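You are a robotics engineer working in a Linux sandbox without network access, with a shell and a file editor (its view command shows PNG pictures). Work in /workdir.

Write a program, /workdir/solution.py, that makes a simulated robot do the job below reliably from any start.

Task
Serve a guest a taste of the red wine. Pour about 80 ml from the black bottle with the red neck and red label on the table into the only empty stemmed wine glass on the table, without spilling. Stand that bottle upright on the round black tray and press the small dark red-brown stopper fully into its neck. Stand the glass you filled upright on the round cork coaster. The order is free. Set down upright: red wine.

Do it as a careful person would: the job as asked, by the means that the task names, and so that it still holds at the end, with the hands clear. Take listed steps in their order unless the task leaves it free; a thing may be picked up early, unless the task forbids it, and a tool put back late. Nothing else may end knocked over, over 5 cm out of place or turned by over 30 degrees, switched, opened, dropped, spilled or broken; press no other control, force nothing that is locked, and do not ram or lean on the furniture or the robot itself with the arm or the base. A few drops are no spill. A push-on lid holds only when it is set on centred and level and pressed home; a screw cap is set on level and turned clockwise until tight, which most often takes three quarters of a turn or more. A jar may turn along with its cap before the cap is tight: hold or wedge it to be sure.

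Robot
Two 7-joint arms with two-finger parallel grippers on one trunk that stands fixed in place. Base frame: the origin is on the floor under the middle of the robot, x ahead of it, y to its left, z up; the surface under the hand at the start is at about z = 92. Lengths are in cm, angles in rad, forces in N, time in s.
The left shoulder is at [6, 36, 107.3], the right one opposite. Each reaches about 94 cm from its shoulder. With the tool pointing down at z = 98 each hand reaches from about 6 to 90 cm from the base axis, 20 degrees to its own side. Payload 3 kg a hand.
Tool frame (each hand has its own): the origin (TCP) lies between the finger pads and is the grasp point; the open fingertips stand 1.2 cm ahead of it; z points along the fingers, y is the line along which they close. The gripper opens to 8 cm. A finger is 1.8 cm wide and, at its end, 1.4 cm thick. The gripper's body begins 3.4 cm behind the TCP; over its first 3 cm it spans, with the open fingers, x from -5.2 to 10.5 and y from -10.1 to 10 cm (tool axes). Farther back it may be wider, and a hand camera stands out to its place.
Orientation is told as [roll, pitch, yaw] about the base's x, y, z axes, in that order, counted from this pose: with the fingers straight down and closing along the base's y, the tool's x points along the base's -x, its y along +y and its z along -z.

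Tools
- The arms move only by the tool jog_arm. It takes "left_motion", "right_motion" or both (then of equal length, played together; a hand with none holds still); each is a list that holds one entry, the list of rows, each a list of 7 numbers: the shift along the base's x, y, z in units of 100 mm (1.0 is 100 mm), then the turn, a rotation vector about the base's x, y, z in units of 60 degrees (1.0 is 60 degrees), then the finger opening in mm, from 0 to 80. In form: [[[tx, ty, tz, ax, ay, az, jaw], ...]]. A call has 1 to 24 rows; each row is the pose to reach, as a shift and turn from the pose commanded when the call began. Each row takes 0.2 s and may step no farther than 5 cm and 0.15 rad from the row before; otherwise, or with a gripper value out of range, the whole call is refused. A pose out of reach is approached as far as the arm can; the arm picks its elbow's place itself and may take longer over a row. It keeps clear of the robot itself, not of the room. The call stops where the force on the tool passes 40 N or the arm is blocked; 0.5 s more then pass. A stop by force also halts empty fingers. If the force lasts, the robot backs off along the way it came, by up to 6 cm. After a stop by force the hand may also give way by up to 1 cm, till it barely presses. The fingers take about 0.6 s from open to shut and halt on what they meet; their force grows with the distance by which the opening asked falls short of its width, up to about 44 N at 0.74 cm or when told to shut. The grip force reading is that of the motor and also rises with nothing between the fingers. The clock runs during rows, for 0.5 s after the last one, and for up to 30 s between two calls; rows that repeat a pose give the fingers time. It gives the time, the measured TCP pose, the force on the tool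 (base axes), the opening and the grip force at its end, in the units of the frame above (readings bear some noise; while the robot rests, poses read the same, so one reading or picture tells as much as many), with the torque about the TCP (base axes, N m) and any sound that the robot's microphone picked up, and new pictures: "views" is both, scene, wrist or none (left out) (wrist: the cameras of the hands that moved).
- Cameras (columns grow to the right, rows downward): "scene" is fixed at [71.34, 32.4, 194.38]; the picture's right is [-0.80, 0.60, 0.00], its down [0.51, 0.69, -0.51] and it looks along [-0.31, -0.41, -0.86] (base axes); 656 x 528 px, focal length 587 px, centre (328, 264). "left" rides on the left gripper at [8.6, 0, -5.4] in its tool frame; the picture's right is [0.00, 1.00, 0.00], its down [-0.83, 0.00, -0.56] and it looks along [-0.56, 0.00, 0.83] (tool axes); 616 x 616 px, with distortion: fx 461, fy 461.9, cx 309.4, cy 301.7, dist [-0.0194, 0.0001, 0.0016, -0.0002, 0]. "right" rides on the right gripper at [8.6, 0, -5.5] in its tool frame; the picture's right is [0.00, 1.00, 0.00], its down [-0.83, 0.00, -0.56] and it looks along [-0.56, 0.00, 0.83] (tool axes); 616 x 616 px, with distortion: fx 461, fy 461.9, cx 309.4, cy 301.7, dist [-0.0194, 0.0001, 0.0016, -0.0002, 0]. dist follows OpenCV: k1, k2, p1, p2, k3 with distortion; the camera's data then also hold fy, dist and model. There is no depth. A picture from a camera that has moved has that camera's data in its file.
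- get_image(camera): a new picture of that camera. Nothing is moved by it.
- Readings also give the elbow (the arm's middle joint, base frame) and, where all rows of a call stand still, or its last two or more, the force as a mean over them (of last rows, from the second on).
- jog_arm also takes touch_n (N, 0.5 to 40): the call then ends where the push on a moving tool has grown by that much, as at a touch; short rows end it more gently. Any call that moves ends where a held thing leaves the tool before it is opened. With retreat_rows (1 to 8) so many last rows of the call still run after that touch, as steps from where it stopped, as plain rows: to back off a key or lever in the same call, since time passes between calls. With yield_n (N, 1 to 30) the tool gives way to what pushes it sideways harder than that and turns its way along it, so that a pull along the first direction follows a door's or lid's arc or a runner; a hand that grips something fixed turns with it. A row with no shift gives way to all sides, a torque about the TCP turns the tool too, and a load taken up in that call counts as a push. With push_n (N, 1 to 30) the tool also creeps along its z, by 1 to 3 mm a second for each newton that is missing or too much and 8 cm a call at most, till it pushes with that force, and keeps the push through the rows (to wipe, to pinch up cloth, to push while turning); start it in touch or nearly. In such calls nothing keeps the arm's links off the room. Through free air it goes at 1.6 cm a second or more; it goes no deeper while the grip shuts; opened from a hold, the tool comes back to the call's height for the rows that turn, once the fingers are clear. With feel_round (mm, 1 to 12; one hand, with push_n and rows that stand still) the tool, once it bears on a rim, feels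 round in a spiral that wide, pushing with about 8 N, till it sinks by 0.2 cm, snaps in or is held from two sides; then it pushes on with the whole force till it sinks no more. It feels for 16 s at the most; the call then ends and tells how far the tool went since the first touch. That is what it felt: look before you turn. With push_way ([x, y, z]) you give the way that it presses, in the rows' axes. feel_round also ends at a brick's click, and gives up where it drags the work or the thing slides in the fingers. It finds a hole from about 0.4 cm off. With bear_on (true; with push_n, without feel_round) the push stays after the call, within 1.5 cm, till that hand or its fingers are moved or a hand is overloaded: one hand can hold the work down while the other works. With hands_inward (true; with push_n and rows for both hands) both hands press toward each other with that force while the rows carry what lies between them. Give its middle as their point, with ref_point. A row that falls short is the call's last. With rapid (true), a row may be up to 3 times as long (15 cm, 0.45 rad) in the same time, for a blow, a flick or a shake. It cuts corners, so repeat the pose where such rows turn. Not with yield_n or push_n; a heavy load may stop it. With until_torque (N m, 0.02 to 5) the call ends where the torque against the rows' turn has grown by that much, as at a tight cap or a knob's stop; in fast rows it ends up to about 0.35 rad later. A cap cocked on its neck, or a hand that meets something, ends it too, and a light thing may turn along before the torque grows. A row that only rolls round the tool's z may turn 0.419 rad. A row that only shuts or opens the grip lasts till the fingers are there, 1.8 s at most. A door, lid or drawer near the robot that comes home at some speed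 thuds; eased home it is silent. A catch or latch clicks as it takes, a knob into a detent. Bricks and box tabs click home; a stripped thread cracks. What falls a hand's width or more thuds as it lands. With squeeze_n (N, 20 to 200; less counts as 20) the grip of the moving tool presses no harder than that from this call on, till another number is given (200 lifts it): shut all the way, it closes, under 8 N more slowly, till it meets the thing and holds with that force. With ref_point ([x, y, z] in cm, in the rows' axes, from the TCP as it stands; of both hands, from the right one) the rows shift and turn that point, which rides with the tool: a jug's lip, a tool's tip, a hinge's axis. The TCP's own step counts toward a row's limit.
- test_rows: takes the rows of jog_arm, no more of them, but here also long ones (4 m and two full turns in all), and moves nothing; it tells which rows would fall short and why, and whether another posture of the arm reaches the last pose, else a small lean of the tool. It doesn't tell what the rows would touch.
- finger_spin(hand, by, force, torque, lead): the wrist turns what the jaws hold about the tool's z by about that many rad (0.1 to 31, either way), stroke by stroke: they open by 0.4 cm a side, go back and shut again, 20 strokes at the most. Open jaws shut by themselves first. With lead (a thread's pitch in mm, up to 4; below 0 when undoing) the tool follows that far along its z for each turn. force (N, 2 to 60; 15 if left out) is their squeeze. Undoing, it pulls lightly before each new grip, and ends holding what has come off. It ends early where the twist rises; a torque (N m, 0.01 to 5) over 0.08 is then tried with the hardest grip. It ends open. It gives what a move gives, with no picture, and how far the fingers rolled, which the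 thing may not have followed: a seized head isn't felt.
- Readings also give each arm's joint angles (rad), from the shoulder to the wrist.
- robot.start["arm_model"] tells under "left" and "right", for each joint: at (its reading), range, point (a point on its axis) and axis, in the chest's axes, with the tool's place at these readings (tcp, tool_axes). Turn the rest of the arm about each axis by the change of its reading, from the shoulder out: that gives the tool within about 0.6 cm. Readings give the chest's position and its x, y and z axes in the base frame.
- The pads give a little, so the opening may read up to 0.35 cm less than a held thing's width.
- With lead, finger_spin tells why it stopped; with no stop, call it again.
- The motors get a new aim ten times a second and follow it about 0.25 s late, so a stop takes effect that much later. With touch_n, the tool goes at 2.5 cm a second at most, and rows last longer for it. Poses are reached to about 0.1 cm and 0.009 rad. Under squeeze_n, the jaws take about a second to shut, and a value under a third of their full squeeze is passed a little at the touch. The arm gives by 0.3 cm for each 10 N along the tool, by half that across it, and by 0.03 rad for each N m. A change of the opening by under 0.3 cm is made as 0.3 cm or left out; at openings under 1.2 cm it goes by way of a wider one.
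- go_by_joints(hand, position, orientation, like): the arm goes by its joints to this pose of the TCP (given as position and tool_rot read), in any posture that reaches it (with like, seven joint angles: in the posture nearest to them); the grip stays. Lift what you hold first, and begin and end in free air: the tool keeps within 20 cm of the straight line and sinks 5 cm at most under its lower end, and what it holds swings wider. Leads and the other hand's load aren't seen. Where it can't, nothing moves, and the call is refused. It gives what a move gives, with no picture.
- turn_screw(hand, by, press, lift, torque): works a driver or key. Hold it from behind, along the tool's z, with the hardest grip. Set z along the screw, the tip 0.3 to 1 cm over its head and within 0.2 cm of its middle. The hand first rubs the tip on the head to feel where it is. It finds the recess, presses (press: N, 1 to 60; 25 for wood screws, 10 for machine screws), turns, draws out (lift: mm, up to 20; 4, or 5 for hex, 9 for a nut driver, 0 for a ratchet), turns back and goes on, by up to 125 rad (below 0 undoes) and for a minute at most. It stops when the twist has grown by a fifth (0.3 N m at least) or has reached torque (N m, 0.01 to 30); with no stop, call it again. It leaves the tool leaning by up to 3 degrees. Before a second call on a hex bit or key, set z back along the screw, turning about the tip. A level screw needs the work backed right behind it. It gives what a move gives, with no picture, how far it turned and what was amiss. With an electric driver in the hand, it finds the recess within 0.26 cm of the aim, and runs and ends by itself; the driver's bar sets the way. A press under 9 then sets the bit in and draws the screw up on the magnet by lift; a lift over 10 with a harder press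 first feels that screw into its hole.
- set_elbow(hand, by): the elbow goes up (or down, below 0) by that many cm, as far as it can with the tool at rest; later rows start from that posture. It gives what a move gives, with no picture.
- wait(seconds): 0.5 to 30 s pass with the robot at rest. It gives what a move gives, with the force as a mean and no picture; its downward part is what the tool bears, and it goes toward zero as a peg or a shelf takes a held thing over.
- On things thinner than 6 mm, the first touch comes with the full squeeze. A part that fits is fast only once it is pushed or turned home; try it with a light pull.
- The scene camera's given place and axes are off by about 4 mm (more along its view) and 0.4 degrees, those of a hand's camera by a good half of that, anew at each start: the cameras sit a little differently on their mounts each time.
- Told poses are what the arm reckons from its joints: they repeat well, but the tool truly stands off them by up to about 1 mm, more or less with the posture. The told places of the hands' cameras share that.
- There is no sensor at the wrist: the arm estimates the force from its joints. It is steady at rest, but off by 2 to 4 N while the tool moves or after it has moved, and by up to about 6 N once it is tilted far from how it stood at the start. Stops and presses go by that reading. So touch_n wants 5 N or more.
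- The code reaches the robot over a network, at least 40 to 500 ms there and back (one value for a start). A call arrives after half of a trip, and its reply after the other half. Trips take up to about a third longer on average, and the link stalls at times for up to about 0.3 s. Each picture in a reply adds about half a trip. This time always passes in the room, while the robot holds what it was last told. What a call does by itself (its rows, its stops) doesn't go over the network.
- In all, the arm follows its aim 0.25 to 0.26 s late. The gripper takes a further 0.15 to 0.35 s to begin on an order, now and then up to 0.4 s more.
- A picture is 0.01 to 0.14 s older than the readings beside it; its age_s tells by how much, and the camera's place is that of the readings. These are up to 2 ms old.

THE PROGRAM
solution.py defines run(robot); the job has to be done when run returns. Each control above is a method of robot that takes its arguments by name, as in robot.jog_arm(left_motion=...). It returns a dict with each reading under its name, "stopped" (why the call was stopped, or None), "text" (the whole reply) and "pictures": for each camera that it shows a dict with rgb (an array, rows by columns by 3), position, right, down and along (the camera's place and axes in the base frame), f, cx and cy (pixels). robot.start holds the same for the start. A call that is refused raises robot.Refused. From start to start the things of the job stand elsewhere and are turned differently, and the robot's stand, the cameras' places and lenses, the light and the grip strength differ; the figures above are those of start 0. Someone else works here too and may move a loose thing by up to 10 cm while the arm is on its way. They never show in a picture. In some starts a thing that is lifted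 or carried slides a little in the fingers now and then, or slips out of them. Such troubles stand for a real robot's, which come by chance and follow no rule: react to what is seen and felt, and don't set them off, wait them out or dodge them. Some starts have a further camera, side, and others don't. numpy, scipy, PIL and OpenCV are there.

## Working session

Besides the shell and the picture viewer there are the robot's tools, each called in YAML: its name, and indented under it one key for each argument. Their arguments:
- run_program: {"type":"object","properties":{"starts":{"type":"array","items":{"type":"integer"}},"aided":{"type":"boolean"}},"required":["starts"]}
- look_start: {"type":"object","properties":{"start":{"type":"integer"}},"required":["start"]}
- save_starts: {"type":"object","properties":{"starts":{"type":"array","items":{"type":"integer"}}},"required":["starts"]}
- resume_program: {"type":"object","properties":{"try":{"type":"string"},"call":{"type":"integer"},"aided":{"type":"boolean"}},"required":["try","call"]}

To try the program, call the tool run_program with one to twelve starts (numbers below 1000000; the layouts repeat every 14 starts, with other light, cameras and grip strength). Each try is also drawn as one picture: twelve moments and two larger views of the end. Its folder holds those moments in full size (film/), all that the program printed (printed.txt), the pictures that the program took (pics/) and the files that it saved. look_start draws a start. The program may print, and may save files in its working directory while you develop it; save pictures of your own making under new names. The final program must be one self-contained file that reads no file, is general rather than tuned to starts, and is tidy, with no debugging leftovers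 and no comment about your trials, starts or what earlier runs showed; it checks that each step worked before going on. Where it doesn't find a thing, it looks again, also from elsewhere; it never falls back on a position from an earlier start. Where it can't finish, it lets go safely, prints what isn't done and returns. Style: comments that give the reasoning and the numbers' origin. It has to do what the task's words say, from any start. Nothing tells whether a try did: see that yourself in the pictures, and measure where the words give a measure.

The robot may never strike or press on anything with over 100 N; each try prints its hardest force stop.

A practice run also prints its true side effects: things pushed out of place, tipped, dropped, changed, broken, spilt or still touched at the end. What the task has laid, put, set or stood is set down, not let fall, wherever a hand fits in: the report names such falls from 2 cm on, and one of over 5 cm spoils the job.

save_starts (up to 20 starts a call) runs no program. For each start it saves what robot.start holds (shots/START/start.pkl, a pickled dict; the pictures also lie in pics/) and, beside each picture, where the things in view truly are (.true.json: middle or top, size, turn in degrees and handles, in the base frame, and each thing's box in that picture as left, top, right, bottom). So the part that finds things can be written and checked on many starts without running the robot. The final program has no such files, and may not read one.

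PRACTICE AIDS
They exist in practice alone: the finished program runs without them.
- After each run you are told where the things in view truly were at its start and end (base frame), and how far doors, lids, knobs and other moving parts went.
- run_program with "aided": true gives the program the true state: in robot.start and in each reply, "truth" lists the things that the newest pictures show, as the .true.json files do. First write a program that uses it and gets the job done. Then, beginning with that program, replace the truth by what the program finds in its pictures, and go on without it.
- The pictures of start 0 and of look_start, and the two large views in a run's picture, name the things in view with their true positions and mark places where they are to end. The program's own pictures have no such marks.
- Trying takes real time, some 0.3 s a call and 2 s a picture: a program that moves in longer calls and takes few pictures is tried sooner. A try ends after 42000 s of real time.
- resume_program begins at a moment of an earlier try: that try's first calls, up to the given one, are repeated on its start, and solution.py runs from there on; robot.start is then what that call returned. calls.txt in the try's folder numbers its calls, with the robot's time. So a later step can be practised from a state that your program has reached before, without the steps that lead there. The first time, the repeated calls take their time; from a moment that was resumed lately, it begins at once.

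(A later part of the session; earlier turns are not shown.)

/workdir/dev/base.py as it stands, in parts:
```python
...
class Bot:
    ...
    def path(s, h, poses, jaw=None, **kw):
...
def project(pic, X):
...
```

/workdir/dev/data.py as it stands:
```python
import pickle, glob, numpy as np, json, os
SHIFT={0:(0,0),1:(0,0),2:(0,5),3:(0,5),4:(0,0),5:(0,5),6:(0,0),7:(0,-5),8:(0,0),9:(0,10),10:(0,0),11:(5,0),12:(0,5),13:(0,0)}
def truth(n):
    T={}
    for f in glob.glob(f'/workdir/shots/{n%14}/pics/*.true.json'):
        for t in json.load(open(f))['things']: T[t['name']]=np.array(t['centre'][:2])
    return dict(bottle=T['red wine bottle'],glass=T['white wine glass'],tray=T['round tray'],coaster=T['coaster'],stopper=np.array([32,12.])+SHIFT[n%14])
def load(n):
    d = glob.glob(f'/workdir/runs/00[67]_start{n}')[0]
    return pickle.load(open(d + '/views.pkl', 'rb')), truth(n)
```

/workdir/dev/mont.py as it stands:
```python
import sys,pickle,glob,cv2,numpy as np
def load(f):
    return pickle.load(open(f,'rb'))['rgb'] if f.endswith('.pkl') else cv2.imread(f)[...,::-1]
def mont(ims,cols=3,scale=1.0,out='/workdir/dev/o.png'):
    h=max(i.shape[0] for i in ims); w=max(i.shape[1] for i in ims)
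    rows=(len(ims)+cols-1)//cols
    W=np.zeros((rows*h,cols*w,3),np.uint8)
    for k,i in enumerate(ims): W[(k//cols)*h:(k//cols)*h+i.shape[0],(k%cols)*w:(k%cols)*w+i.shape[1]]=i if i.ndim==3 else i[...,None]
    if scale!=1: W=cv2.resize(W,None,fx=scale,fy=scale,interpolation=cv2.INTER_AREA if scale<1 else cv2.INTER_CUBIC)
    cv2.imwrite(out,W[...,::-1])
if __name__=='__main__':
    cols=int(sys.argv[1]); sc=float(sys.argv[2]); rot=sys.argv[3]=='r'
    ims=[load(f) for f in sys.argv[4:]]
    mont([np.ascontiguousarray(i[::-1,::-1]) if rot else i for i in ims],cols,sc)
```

View /workdir/dev/o.png

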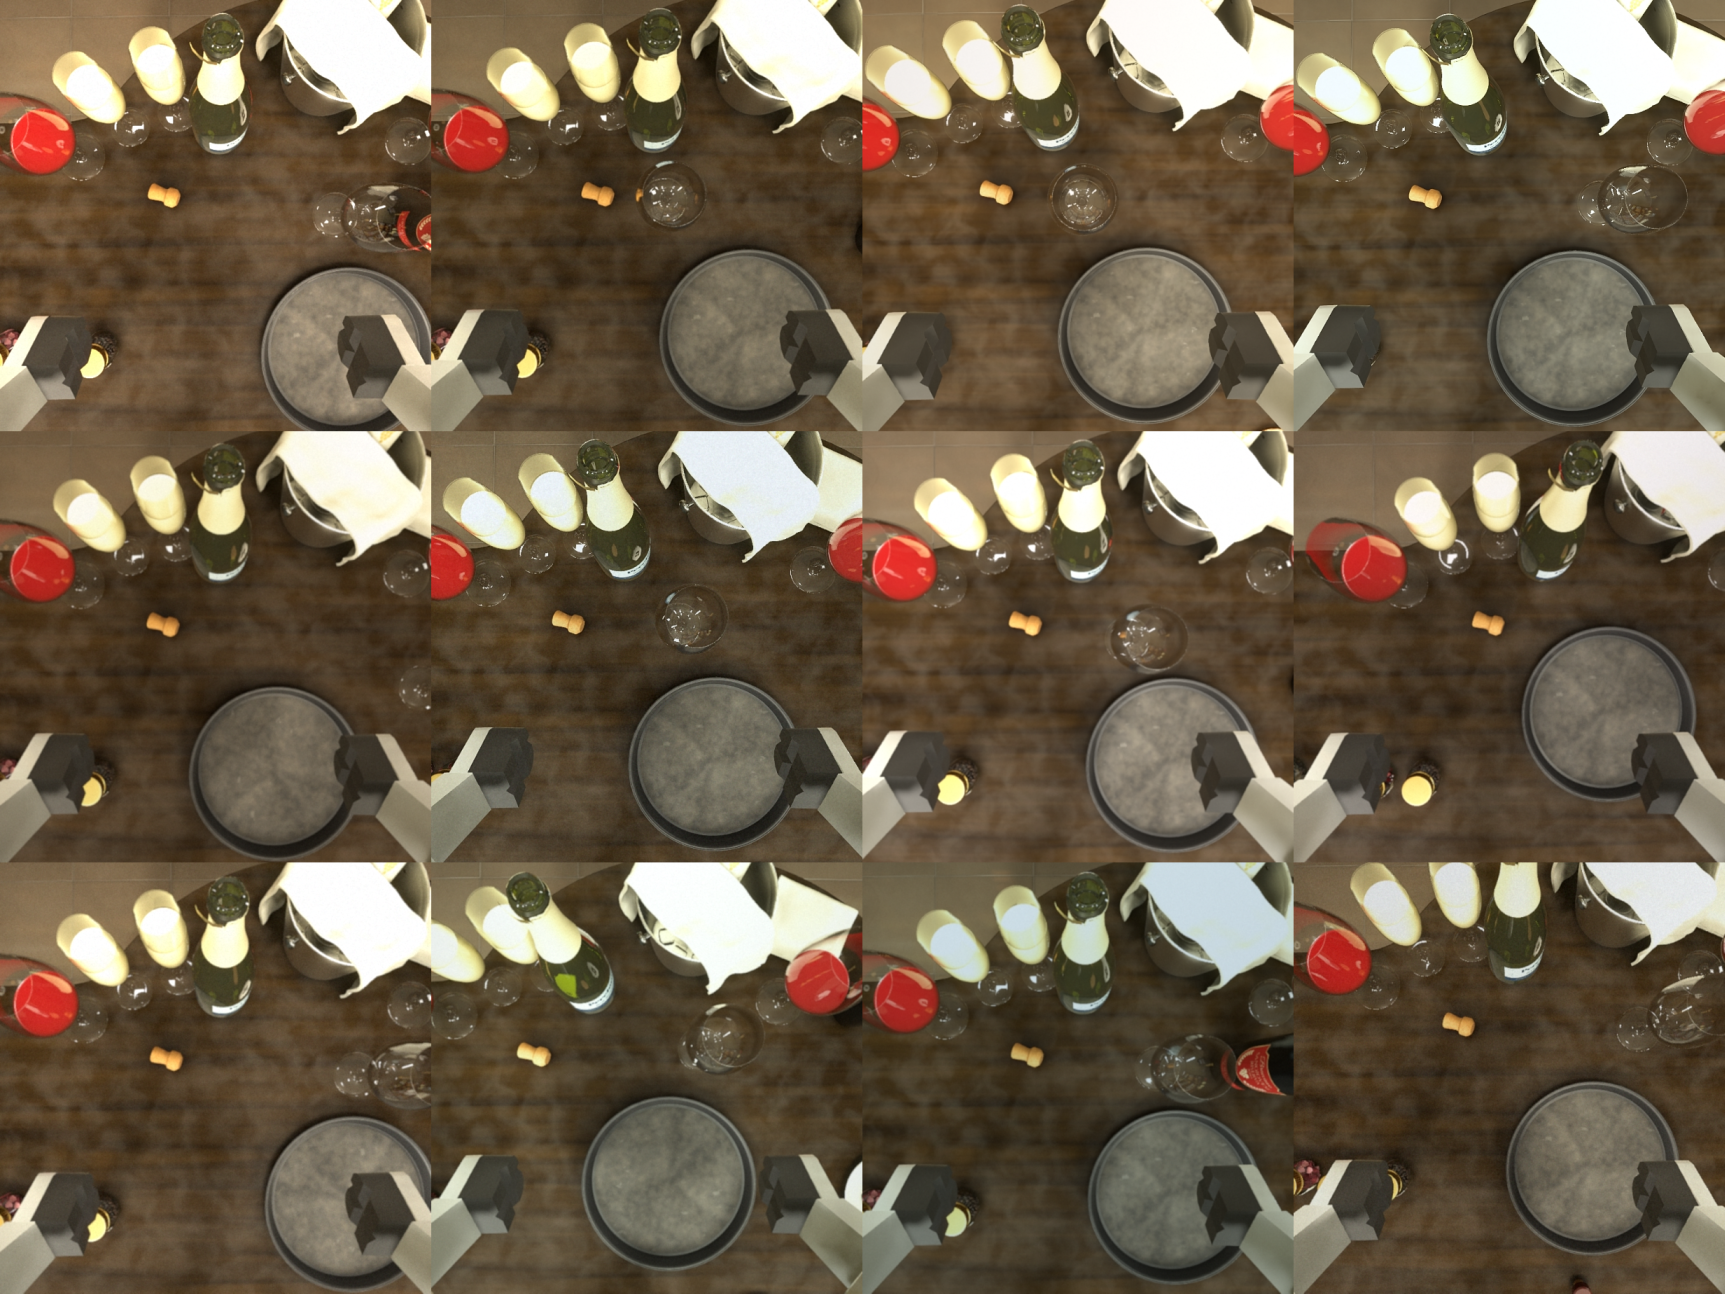

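```bash
cd /workdir/dev; cat > t5.py <<'E'
from base import *
from data import *
from mont import mont
import time
RES=0.2
def feats(p):
    if 'L' in p: return
    L=np.log(p['rgb'].astype(np.float32)+8)
    p['L']=L
    m=np.ones(L.shape[:2],np.uint8)
    poly=np.array([[0,470],[20,425],[40,415],[125,415],[145,460],[140,505],[115,575],[60,616],[0,616]])
    cv2.fillPoly(m,[poly],0); poly2=poly.copy(); poly2[:,0]=618-poly2[:,0]; cv2.fillPoly(m,[poly2],0)
    m[:3]=0;m[-3:]=0;m[:,:3]=0;m[:,-3:]=0
    p['mask']=m
def ortho(p,img,z,box,res=RES):
    xs=np.arange(box[0],box[1],res); ys=np.arange(box[2],box[3],res)
    X=np.stack([*np.meshgrid(xs,ys,indexing='ij'),np.full((len(xs),len(ys)),z)],-1)
    d=(X-p['position'])@p['along']
    uv=project(p,X).astype(np.float32)
    lat=np.linalg.norm(X-p['position'],axis=-1)
    uv[d<0.6*lat]=-50
    return cv2.remap(img,uv[...,0],uv[...,1],cv2.INTER_LINEAR,borderMode=cv2.BORDER_REPLICATE), cv2.remap(p['mask'],uv[...,0],uv[...,1],cv2.INTER_NEAREST).astype(np.float32)
def ringk(r,res=RES,w=0.12):
    n=int(r/res+4); g=np.arange(-n,n+1)*res; a,b=np.meshgrid(g,g,indexing='ij'); rr=np.hypot(a,b)+1e-6
    k=np.exp(-0.5*((rr-r)/max(w,res*0.6))**2); k/=k.sum()
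    return k.astype(np.float32),(a/rr).astype(np.float32),(b/rr).astype(np.float32)
def F(a,k): return cv2.filter2D(a,-1,k,borderType=cv2.BORDER_CONSTANT)
def ring(p,r,z,box,g0=0.03):
    feats(p)
    lum=cv2.GaussianBlur(p['L'].mean(2),(0,0),0.7)
    I,M=ortho(p,lum,z,box)
    gx=cv2.Sobel(I,-1,0,1)/8; gy=cv2.Sobel(I,-1,1,0)/8
    B=lambda a: cv2.GaussianBlur(a,(0,0),0.8)
    e=B(gx*gx+gy*gy)+g0**2
    c=B(gx*gx-gy*gy)/e*M; s=B(2*gx*gy)/e*M
    k,a,b=ringk(r)
    return F(c,k*(a*a-b*b))+F(s,k*2*a*b),F(M,k)
def peaks(S,box,n=4,sep=4):
    S=S.copy(); out=[]
    for _ in range(n):
        i,j=np.unravel_index(np.argmax(S),S.shape); out.append((round(float(S[i,j]),2),round(box[0]+i*RES,1),round(box[2]+j*RES,1)))
        k=int(sep/RES); S[max(0,i-k):i+k,max(0,j-k):j+k]=-9
    return out
if __name__=='__main__':
  box=(18,100,-60,50)
  for n in range(14,28):
    V,T=load(n); t0=time.time()
    out=[]
    for r,z in ((3.3,113.2),(3.85,92.2)):
        R=[ring(p,r,z,box) for p in V]
        D=np.ones((3,3),np.uint8)
        out.append(sum(cv2.dilate(a,D) for a,b in R)/(sum(b for a,b in R)+1))
    print(n,T['glass'],'rim',peaks(out[0],box,3),'\n    foot',peaks(out[1],box,3),'\n    both',peaks(np.sqrt(np.maximum(out[0],0)*np.maximum(out[1],0)),box,3),round(time.time()-t0,1))
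E
python3 t5.py
```

```text
14 [73.3  3.6] rim [(0.36, np.float64(73.2), np.float64(3.8)), (0.35, np.float64(88.4), np.float64(24.0)), (0.31, np.float64(72.6), np.float64(-8.0))] 
    foot [(0.41, np.float64(73.2), np.float64(3.6)), (0.37, np.float64(53.0), np.float64(-27.2)), (0.37, np.float64(28.6), np.float64(-26.8))] 
    both [(0.38, np.float64(73.2), np.float64(3.6)), (0.29, np.float64(71.8), np.float64(-8.0)), (0.27, np.float64(88.2), np.float64(24.2))] 1.0
15 [75.7 21.6] rim [(0.34, np.float64(88.8), np.float64(23.8)), (0.33, np.float64(70.0), np.float64(-14.4)), (0.31, np.float64(81.4), np.float64(42.6))] 
    foot [(0.41, np.float64(76.0), np.float64(21.4)), (0.4, np.float64(34.4), np.float64(-34.0)), (0.36, np.float64(53.2), np.float64(-27.4))] 
    both [(0.35, np.float64(76.0), np.float64(21.6)), (0.33, np.float64(69.8), np.float64(-14.6)), (0.3, np.float64(88.4), np.float64(23.8))] 0.9
16 [75.1 23.5] rim [(0.36, np.float64(28.0), np.float64(2.0)), (0.34, np.float64(88.8), np.float64(28.6)), (0.33, np.float64(73.2), np.float64(-25.4))] 
    foot [(0.43, np.float64(85.8), np.float64(-4.0)), (0.41, np.float64(75.0), np.float64(23.6)), (0.4, np.float64(52.0), np.float64(49.4))] 
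    both [(0.36, np.float64(75.4), np.float64(23.6)), (0.32, np.float64(86.2), np.float64(-4.0)), (0.3, np.float64(88.4), np.float64(28.4))] 0.9
17 [75.5  8.1] rim [(0.34, np.float64(88.4), np.float64(29.0)), (0.33, np.float64(80.0), np.float64(-42.6)), (0.32, np.float64(28.2), np.float64(-27.2))] 
    foot [(0.47, np.float64(85.8), np.float64(-4.2)), (0.42, np.float64(75.2), np.float64(8.2)), (0.38, np.float64(33.4), np.float64(-30.0))] 
    both [(0.37, np.float64(75.4), np.float64(8.2)), (0.32, np.float64(88.6), np.float64(28.8)), (0.31, np.float64(79.8), np.float64(-27.6))] 0.9
18 [ 66.1 -11.9] rim [(0.39, np.float64(66.4), np.float64(-11.6)), (0.38, np.float64(88.4), np.float64(23.2)), (0.31, np.float64(68.6), np.float64(-49.4))] 
    foot [(0.4, np.float64(33.4), np.float64(-23.8)), (0.39, np.float64(86.0), np.float64(-8.8)), (0.36, np.float64(66.0), np.float64(-11.6))] 
    both [(0.37, np.float64(66.2), np.float64(-11.6)), (0.3, np.float64(76.0), np.float64(-30.2)), (0.3, np.float64(88.4), np.float64(23.2))] 0.9
19 [76.3 19.1] rim [(0.39, np.float64(27.2), np.float64(-5.6)), (0.36, np.float64(37.8), np.float64(11.8)), (0.36, np.float64(27.6), np.float64(11.4))] 
    foot [(0.45, np.float64(86.0), np.float64(-4.4)), (0.4, np.float64(31.0), np.float64(5.2)), (0.38, np.float64(52.2), np.float64(49.0))] 
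    both [(0.33, np.float64(86.2), np.float64(-4.4)), (0.32, np.float64(76.2), np.float64(18.8)), (0.29, np.float64(87.6), np.float64(28.0))] 1.0
20 [74.1 15.4] rim [(0.32, np.float64(67.2), np.float64(-16.2)), (0.31, np.float64(74.4), np.float64(15.6)), (0.31, np.float64(88.4), np.float64(23.0))] 
    foot [(0.4, np.float64(27.0), np.float64(-5.8)), (0.38, np.float64(53.4), np.float64(-27.0)), (0.37, np.float64(52.4), np.float64(44.2))] 
    both [(0.34, np.float64(67.0), np.float64(-16.2)), (0.3, np.float64(74.2), np.float64(15.4)), (0.28, np.float64(86.4), np.float64(-9.0))] 0.9
21 [ 63.9 -18.6] rim [(0.39, np.float64(83.8), np.float64(42.6)), (0.39, np.float64(64.0), np.float64(-18.6)), (0.32, np.float64(24.0), np.float64(-48.6))] 
    foot [(0.42, np.float64(38.0), np.float64(-26.8)), (0.41, np.float64(53.2), np.float64(-32.2)), (0.37, np.float64(63.8), np.float64(-18.6))] 
    both [(0.38, np.float64(63.8), np.float64(-18.6)), (0.34, np.float64(83.8), np.float64(42.0)), (0.28, np.float64(86.6), np.float64(-14.0))] 0.9
22 [74.   0.4] rim [(0.36, np.float64(88.4), np.float64(23.6)), (0.36, np.float64(24.8), np.float64(-26.2)), (0.3, np.float64(55.8), np.float64(-43.2))] 
    foot [(0.45, np.float64(73.8), np.float64(0.2)), (0.39, np.float64(86.0), np.float64(-9.2)), (0.37, np.float64(53.0), np.float64(-27.2))] 
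    both [(0.35, np.float64(74.0), np.float64(0.2)), (0.32, np.float64(88.4), np.float64(24.0)), (0.3, np.float64(86.4), np.float64(-9.4))] 0.9
23 [77.7 14.5] rim [(0.4, np.float64(27.6), np.float64(-5.4)), (0.39, np.float64(27.8), np.float64(11.2)), (0.31, np.float64(38.2), np.float64(11.4))] 
    foot [(0.4, np.float64(31.8), np.float64(4.4)), (0.37, np.float64(86.0), np.float64(0.6)), (0.36, np.float64(85.2), np.float64(-11.8))] 
    both [(0.3, np.float64(77.8), np.float64(14.6)), (0.28, np.float64(85.4), np.float64(-11.6)), (0.28, np.float64(87.6), np.float64(33.8))] 0.9
24 [74.5 10.6] rim [(0.37, np.float64(74.6), np.float64(10.6)), (0.33, np.float64(88.4), np.float64(23.6)), (0.31, np.float64(75.4), np.float64(-1.6))] 
    foot [(0.41, np.float64(26.4), np.float64(-8.8)), (0.41, np.float64(53.2), np.float64(-27.2)), (0.37, np.float64(74.2), np.float64(10.2))] 
    both [(0.36, np.float64(74.4), np.float64(10.4)), (0.31, np.float64(75.2), np.float64(-2.0)), (0.28, np.float64(84.2), np.float64(47.0))] 0.9
25 [81.2  1.8] rim [(0.38, np.float64(93.4), np.float64(23.6)), (0.33, np.float64(29.4), np.float64(-29.0)), (0.29, np.float64(74.8), np.float64(-23.2))] 
    foot [(0.41, np.float64(81.2), np.float64(1.6)), (0.38, np.float64(91.2), np.float64(-9.0)), (0.38, np.float64(32.8), np.float64(-34.2))] 
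    both [(0.31, np.float64(94.0), np.float64(23.6)), (0.29, np.float64(81.2), np.float64(1.6)), (0.28, np.float64(75.2), np.float64(-23.4))] 0.9
26 [74.4 17.9] rim [(0.37, np.float64(74.4), np.float64(18.0)), (0.36, np.float64(88.4), np.float64(28.8)), (0.31, np.float64(81.2), np.float64(46.8))] 
    foot [(0.4, np.float64(85.6), np.float64(-4.4)), (0.39, np.float64(52.0), np.float64(49.2)), (0.37, np.float64(27.6), np.float64(-16.2))] 
    both [(0.35, np.float64(74.4), np.float64(18.0)), (0.33, np.float64(86.0), np.float64(-4.2)), (0.3, np.float64(88.8), np.float64(28.4))] 0.9
27 [ 70.7 -13.5] rim [(0.37, np.float64(70.8), np.float64(-13.6)), (0.36, np.float64(88.2), np.float64(23.4)), (0.31, np.float64(68.4), np.float64(-48.8))] 
    foot [(0.4, np.float64(35.0), np.float64(-30.6)), (0.39, np.float64(53.2), np.float64(-27.2)), (0.36, np.float64(86.0), np.float64(-9.0))] 
    both [(0.35, np.float64(70.8), np.float64(-13.6)), (0.31, np.float64(88.0), np.float64(23.4)), (0.29, np.float64(86.4), np.float64(-9.2))] 0.9
```

```bash
cd /workdir/dev; cat > t6.py <<'E'
from t5 import *
def chroma(p):
    feats(p)
    L=cv2.GaussianBlur(p['L'],(0,0),1.5)
    return np.stack([L.mean(2),L[...,0]-L[...,1],L[...,1]-L[...,2]],-1)
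if __name__=='__main__':
  ims=[]
  for n in range(14,28):
    V,T=load(n)
    for k in (0,1,4,5,6,7):
        p=V[k]; C=chroma(p)
        I,M=ortho(p,C,92,(24,78,-35,35),0.5)
        v=I[M>0]; med=np.median(v,0); 
        out=[np.round(med,2),np.round(1.48*np.median(np.abs(v-med),0),2)]
        for name,z in (('stopper',95.4),('coaster',92.6),('tray',92.4),('bottle',122)):
            X=np.array([*T[name],z]); u=project(p,X)
            if (X-p['position'])@p['along']>0 and 5<u[0]<610 and 5<u[1]<610 and p['mask'][int(u[1]),int(u[0])]: out+= [name[0],np.round(C[int(u[1]),int(u[0])]-med,2)]
        if k in (4,7) or (k==1 and n<18):print(n,k,*out)
E
python3 t6.py
```

```text
14 1 [4.33 0.21 0.33] [0.29 0.07 0.15] s [ 0.21  0.3  -0.14] t [ 0.52 -0.15 -0.18] b [-0.    1.36  0.13]
14 4 [4.58 0.23 0.33] [0.22 0.06 0.11] s [ 0.65  0.1  -0.16] t [ 0.54 -0.14 -0.16]
14 7 [4.44 0.18 0.28] [0.28 0.06 0.1 ]
15 1 [4.47 0.21 0.33] [0.29 0.08 0.14] t [ 0.52 -0.14 -0.16] b [ 0.07  1.18 -0.  ]
15 4 [4.31 0.21 0.35] [0.22 0.06 0.1 ] s [ 0.64  0.11 -0.18] t [ 0.5  -0.15 -0.18]
15 7 [4.41 0.2  0.3 ] [0.24 0.04 0.07] b [-0.75 -0.04 -0.07]
16 1 [4.52 0.21 0.33] [0.26 0.06 0.12] t [ 0.23 -0.15 -0.17] b [ 0.44  0.66 -0.23]
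16 4 [4.74 0.23 0.35] [0.23 0.06 0.11] s [ 0.65 -0.02 -0.21] t [ 0.39 -0.15 -0.19]
16 7 [4.68 0.19 0.29] [0.2  0.04 0.06] b [-0.85 -0.13 -0.1 ]
17 1 [4.44 0.21 0.35] [0.25 0.05 0.1 ] t [ 0.26 -0.15 -0.18] b [ 0.36  0.88 -0.21]
17 4 [4.59 0.17 0.32] [0.21 0.06 0.1 ] s [ 0.64  0.04 -0.2 ] t [ 0.44 -0.16 -0.19]
17 7 [4.46 0.2  0.31] [0.18 0.04 0.06] b [-0.74 -0.09 -0.11]
18 4 [4.3  0.23 0.35] [0.2  0.06 0.1 ] s [ 0.65  0.1  -0.19] t [ 0.49 -0.15 -0.18]
18 7 [4.45 0.19 0.29] [0.19 0.04 0.06] b [-1.18 -0.1  -0.11]
19 4 [4.48 0.18 0.32] [0.23 0.06 0.12] s [ 0.63  0.06 -0.2 ] c [ 1.   -0.2  -0.27] t [ 0.44 -0.15 -0.18]
19 7 [4.56 0.23 0.34] [0.17 0.03 0.06] b [-0.42  0.65 -0.04]
20 4 [4.56 0.2  0.28] [0.2  0.06 0.1 ] s [ 0.64  0.09 -0.19] t [ 0.53 -0.15 -0.17]
20 7 [4.36 0.2  0.28] [0.23 0.04 0.07]
21 4 [4.35 0.2  0.28] [0.23 0.05 0.1 ] s [ 0.59  0.12 -0.17] t [ 0.46 -0.14 -0.16]
21 7 [4.25 0.11 0.2 ] [0.25 0.05 0.07] c [0.97 0.03 0.16] t [ 0.39 -0.12 -0.12] b [-0.27  1.7   0.33]
22 4 [4.59 0.2  0.31] [0.22 0.06 0.1 ] s [ 0.65  0.1  -0.17] t [ 0.55 -0.15 -0.17]
22 7 [4.42 0.18 0.28] [0.31 0.07 0.11] b [-1.24 -0.01 -0.08]
23 4 [4.48 0.16 0.31] [0.26 0.07 0.13] s [ 0.44  0.09 -0.17] c [ 0.98 -0.17 -0.24] t [ 0.4  -0.14 -0.16]
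23 7 [4.63 0.15 0.25] [0.18 0.04 0.06] b [-0.39  1.48  0.16]
24 4 [4.47 0.13 0.29] [0.22 0.06 0.11] s [ 0.64  0.09 -0.19] t [ 0.48 -0.16 -0.18]
24 7 [4.21 0.19 0.32] [0.22 0.04 0.06]
25 4 [4.41 0.21 0.33] [0.22 0.05 0.1 ] s [ 0.73  0.04 -0.2 ] t [ 0.48 -0.15 -0.18]
25 7 [4.61 0.17 0.28] [0.2  0.04 0.06] t [ 0.45 -0.13 -0.14] b [-0.85 -0.12 -0.1 ]
26 4 [4.69 0.29 0.35] [0.25 0.06 0.1 ] s [ 0.66 -0.04 -0.2 ] t [ 0.43 -0.15 -0.17]
26 7 [4.54 0.21 0.27] [0.17 0.03 0.06]
27 4 [4.41 0.3  0.37] [0.21 0.06 0.1 ] s [ 0.65  0.09 -0.19] t [ 0.55 -0.15 -0.17]
27 7 [4.45 0.22 0.29] [0.2  0.04 0.06] b [ 0.37 -0.15 -0.19]
```

```bash
cd /workdir/dev; cat > t7.py <<'E'
from t6 import *
import sys
def wood(p):
    if 'wood' in p: return p['wood']
    C=chroma(p)
    I,M=ortho(p,C,92,(24,80,-38,38),0.5)
    v=I[M>0]; med=np.median(v,0)
    for _ in range(3):
        k=(np.abs(v-med)<[0.45,0.09,0.16]).all(1); med=np.median(v[k],0)
    d=C-med
    p['d']=d
    w=(d[...,0]>-0.8)&(d[...,0]<0.55)&(d[...,1]>-0.10)&(d[...,2]>-0.17)&(d[...,2]<0.3)&(np.abs(d[...,1]-0.4*d[...,2])<0.09)
    p['wood']=w.astype(np.float32)*p['mask']
    return p['wood']
if __name__=='__main__':
  ims=[]
  for n in (14,19,23):
    V,T=load(n)
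    for k in (1,6,7,8):
        p=V[k]; w=wood(p); im=p['rgb'].copy(); im[w>0]=im[w>0]*0.5+np.array([0,110,0]); ims.append(im)
  mont(ims,4,0.7)
E
python3 t7.py
```

```text
(no output)
```

View /workdir/dev/o.png

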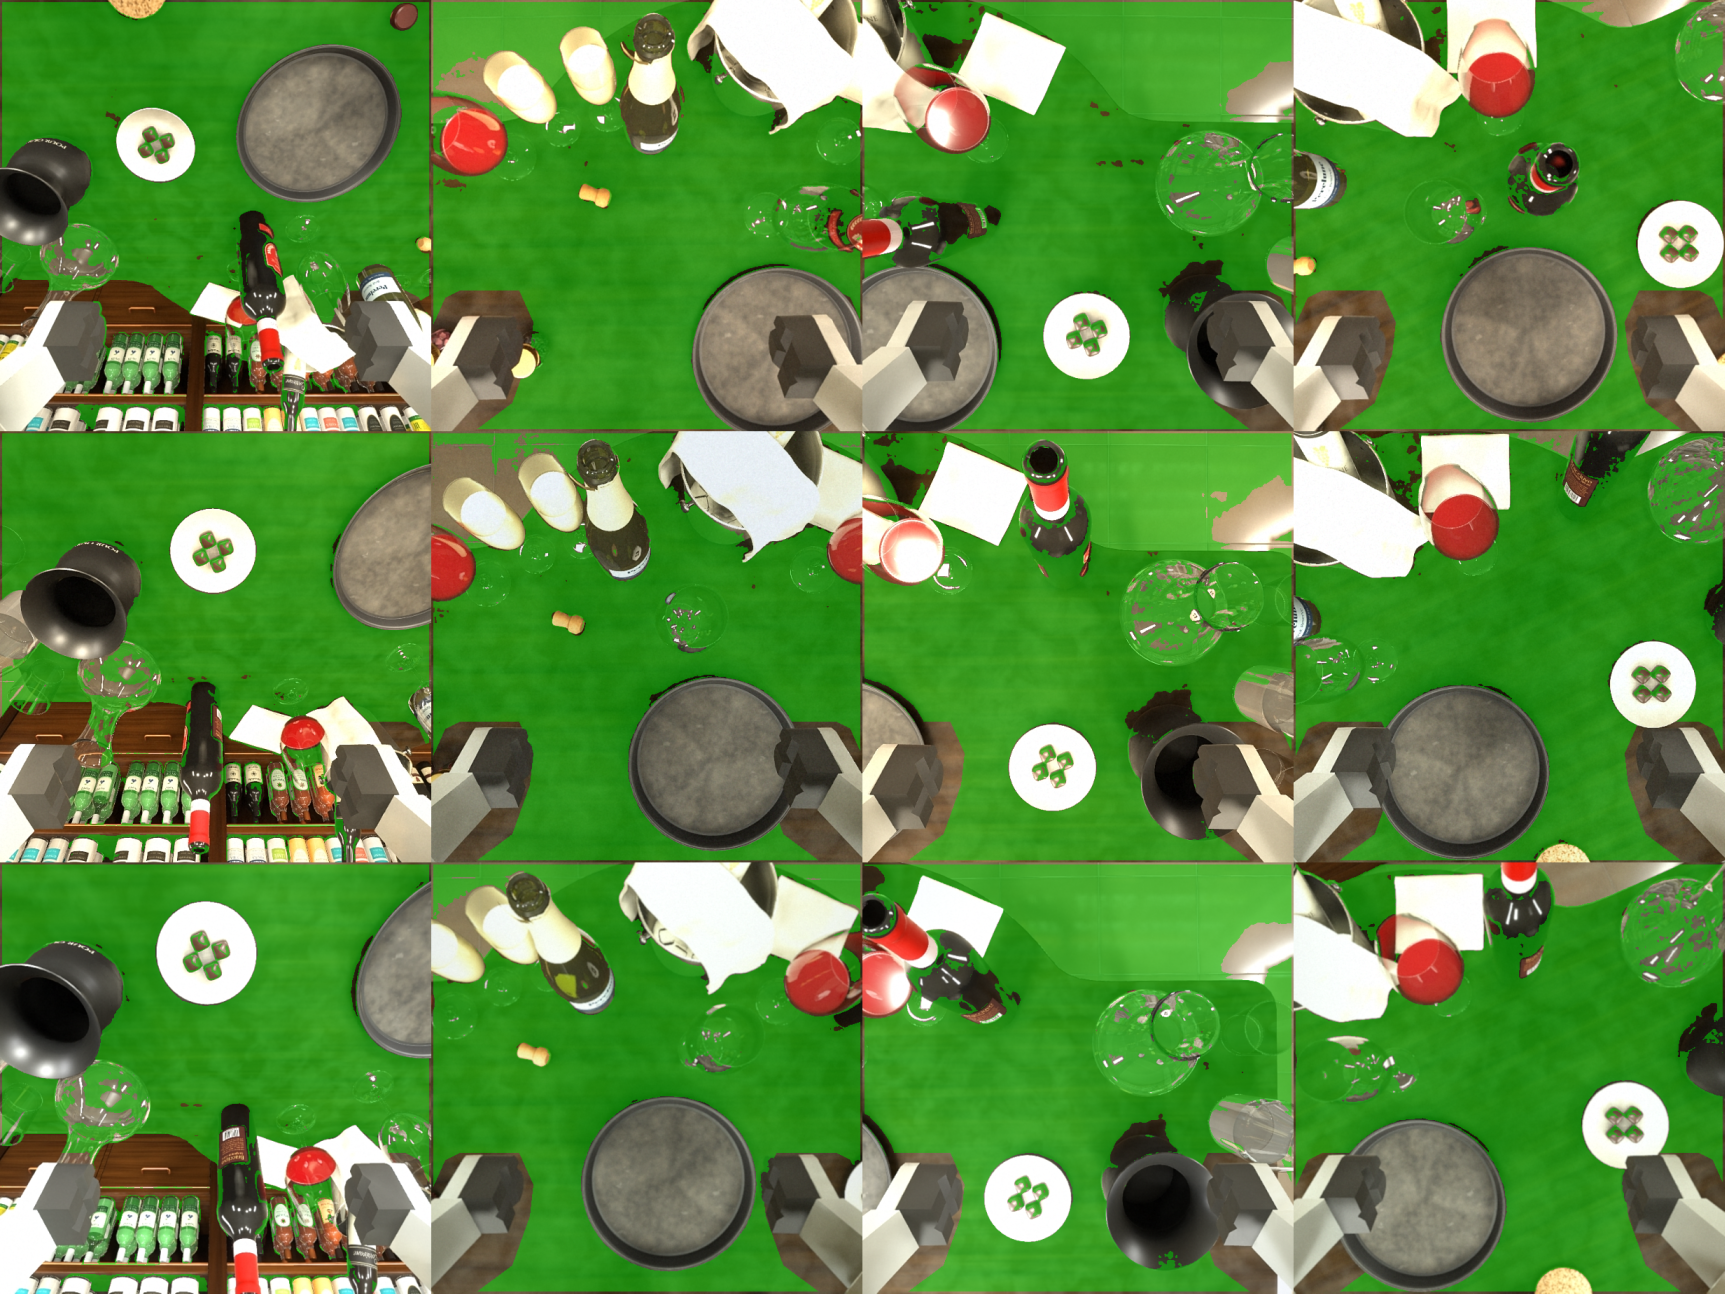

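```bash
cd /workdir/dev; python3 - <<'E'
from base import *
from data import *
for n in range(14,20):
    V,T=load(n)
    for p in V[:2]:
        t,R=p['tool']; print(n,p['cam'],np.round(R.T@(p['position']-t),2),np.round(R.T@p['along'],4),np.round(R.T@p['right'],4),p['f'],p['cx'],p['cy'],p['dist'])
E
python3 - <<'E'
import pickle,sys
sys.path.insert(0,'/workdir/dev')
from mont import mont
from data import *
import numpy as np
mont([load(n)[0][5]['rgb'][390:616,0:200] for n in range(14,22)],4,2)
E
```

```text
14 left [ 8.6   0.05 -5.57] [-5.629e-01 -4.000e-04  8.266e-01] [-3.e-04  1.e+00  3.e-04] 461.0 309.4 301.7 [-0.0194  0.0001  0.0016 -0.0002  0.    ]
14 right [ 8.63  0.04 -5.51] [-5.627e-01  4.000e-04  8.266e-01] [ 4.e-04  1.e+00 -1.e-04] 461.0 309.4 301.7 [-0.0194  0.0001  0.0016 -0.0002  0.    ]
15 left [ 8.56 -0.06 -5.55] [-5.633e-01 -3.000e-04  8.263e-01] [-6.e-04  1.e+00 -2.e-04] 461.0 309.4 301.7 [-0.0194  0.0001  0.0016 -0.0002  0.    ]
15 right [ 8.5  -0.12 -5.49] [-0.5627  0.0015  0.8266] [ 0.0013  1.     -0.001 ] 461.0 309.4 301.7 [-0.0194  0.0001  0.0016 -0.0002  0.    ]
16 left [ 8.63 -0.04 -5.61] [-0.5612  0.0015  0.8277] [ 2.4e-03  1.0e+00 -1.0e-04] 461.0 309.4 301.7 [-0.0194  0.0001  0.0016 -0.0002  0.    ]
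16 right [ 8.6  -0.11 -5.52] [-0.5612  0.      0.8277] [1.e-04 1.e+00 0.e+00] 461.0 309.4 301.7 [-0.0194  0.0001  0.0016 -0.0002  0.    ]
17 left [ 8.57 -0.03 -5.6 ] [-0.563   0.0012  0.8265] [ 0.      1.     -0.0014] 461.0 309.4 301.7 [-0.0194  0.0001  0.0016 -0.0002  0.    ]
17 right [ 8.57 -0.12 -5.52] [-5.631e-01  7.000e-04  8.264e-01] [-9.0e-04  1.0e+00 -1.4e-03] 461.0 309.4 301.7 [-0.0194  0.0001  0.0016 -0.0002  0.    ]
18 left [ 8.53  0.02 -5.58] [-5.628e-01  5.000e-04  8.266e-01] [-1.e-04  1.e+00 -7.e-04] 461.0 309.4 301.7 [-0.0194  0.0001  0.0016 -0.0002  0.    ]
18 right [ 8.53  0.07 -5.48] [-5.632e-01  5.000e-04  8.264e-01] [-7.0e-04  1.0e+00 -1.1e-03] 461.0 309.4 301.7 [-0.0194  0.0001  0.0016 -0.0002  0.    ]
19 left [ 8.54 -0.04 -5.61] [-0.5626 -0.001   0.8268] [-7.e-04  1.e+00  8.e-04] 461.0 309.4 301.7 [-0.0194  0.0001  0.0016 -0.0002  0.    ]
19 right [ 8.42 -0.01 -5.52] [-0.5622 -0.0011  0.8271] [-3.0e-04  1.0e+00  1.2e-03] 461.0 309.4 301.7 [-0.0194  0.0001  0.0016 -0.0002  0.    ]
```

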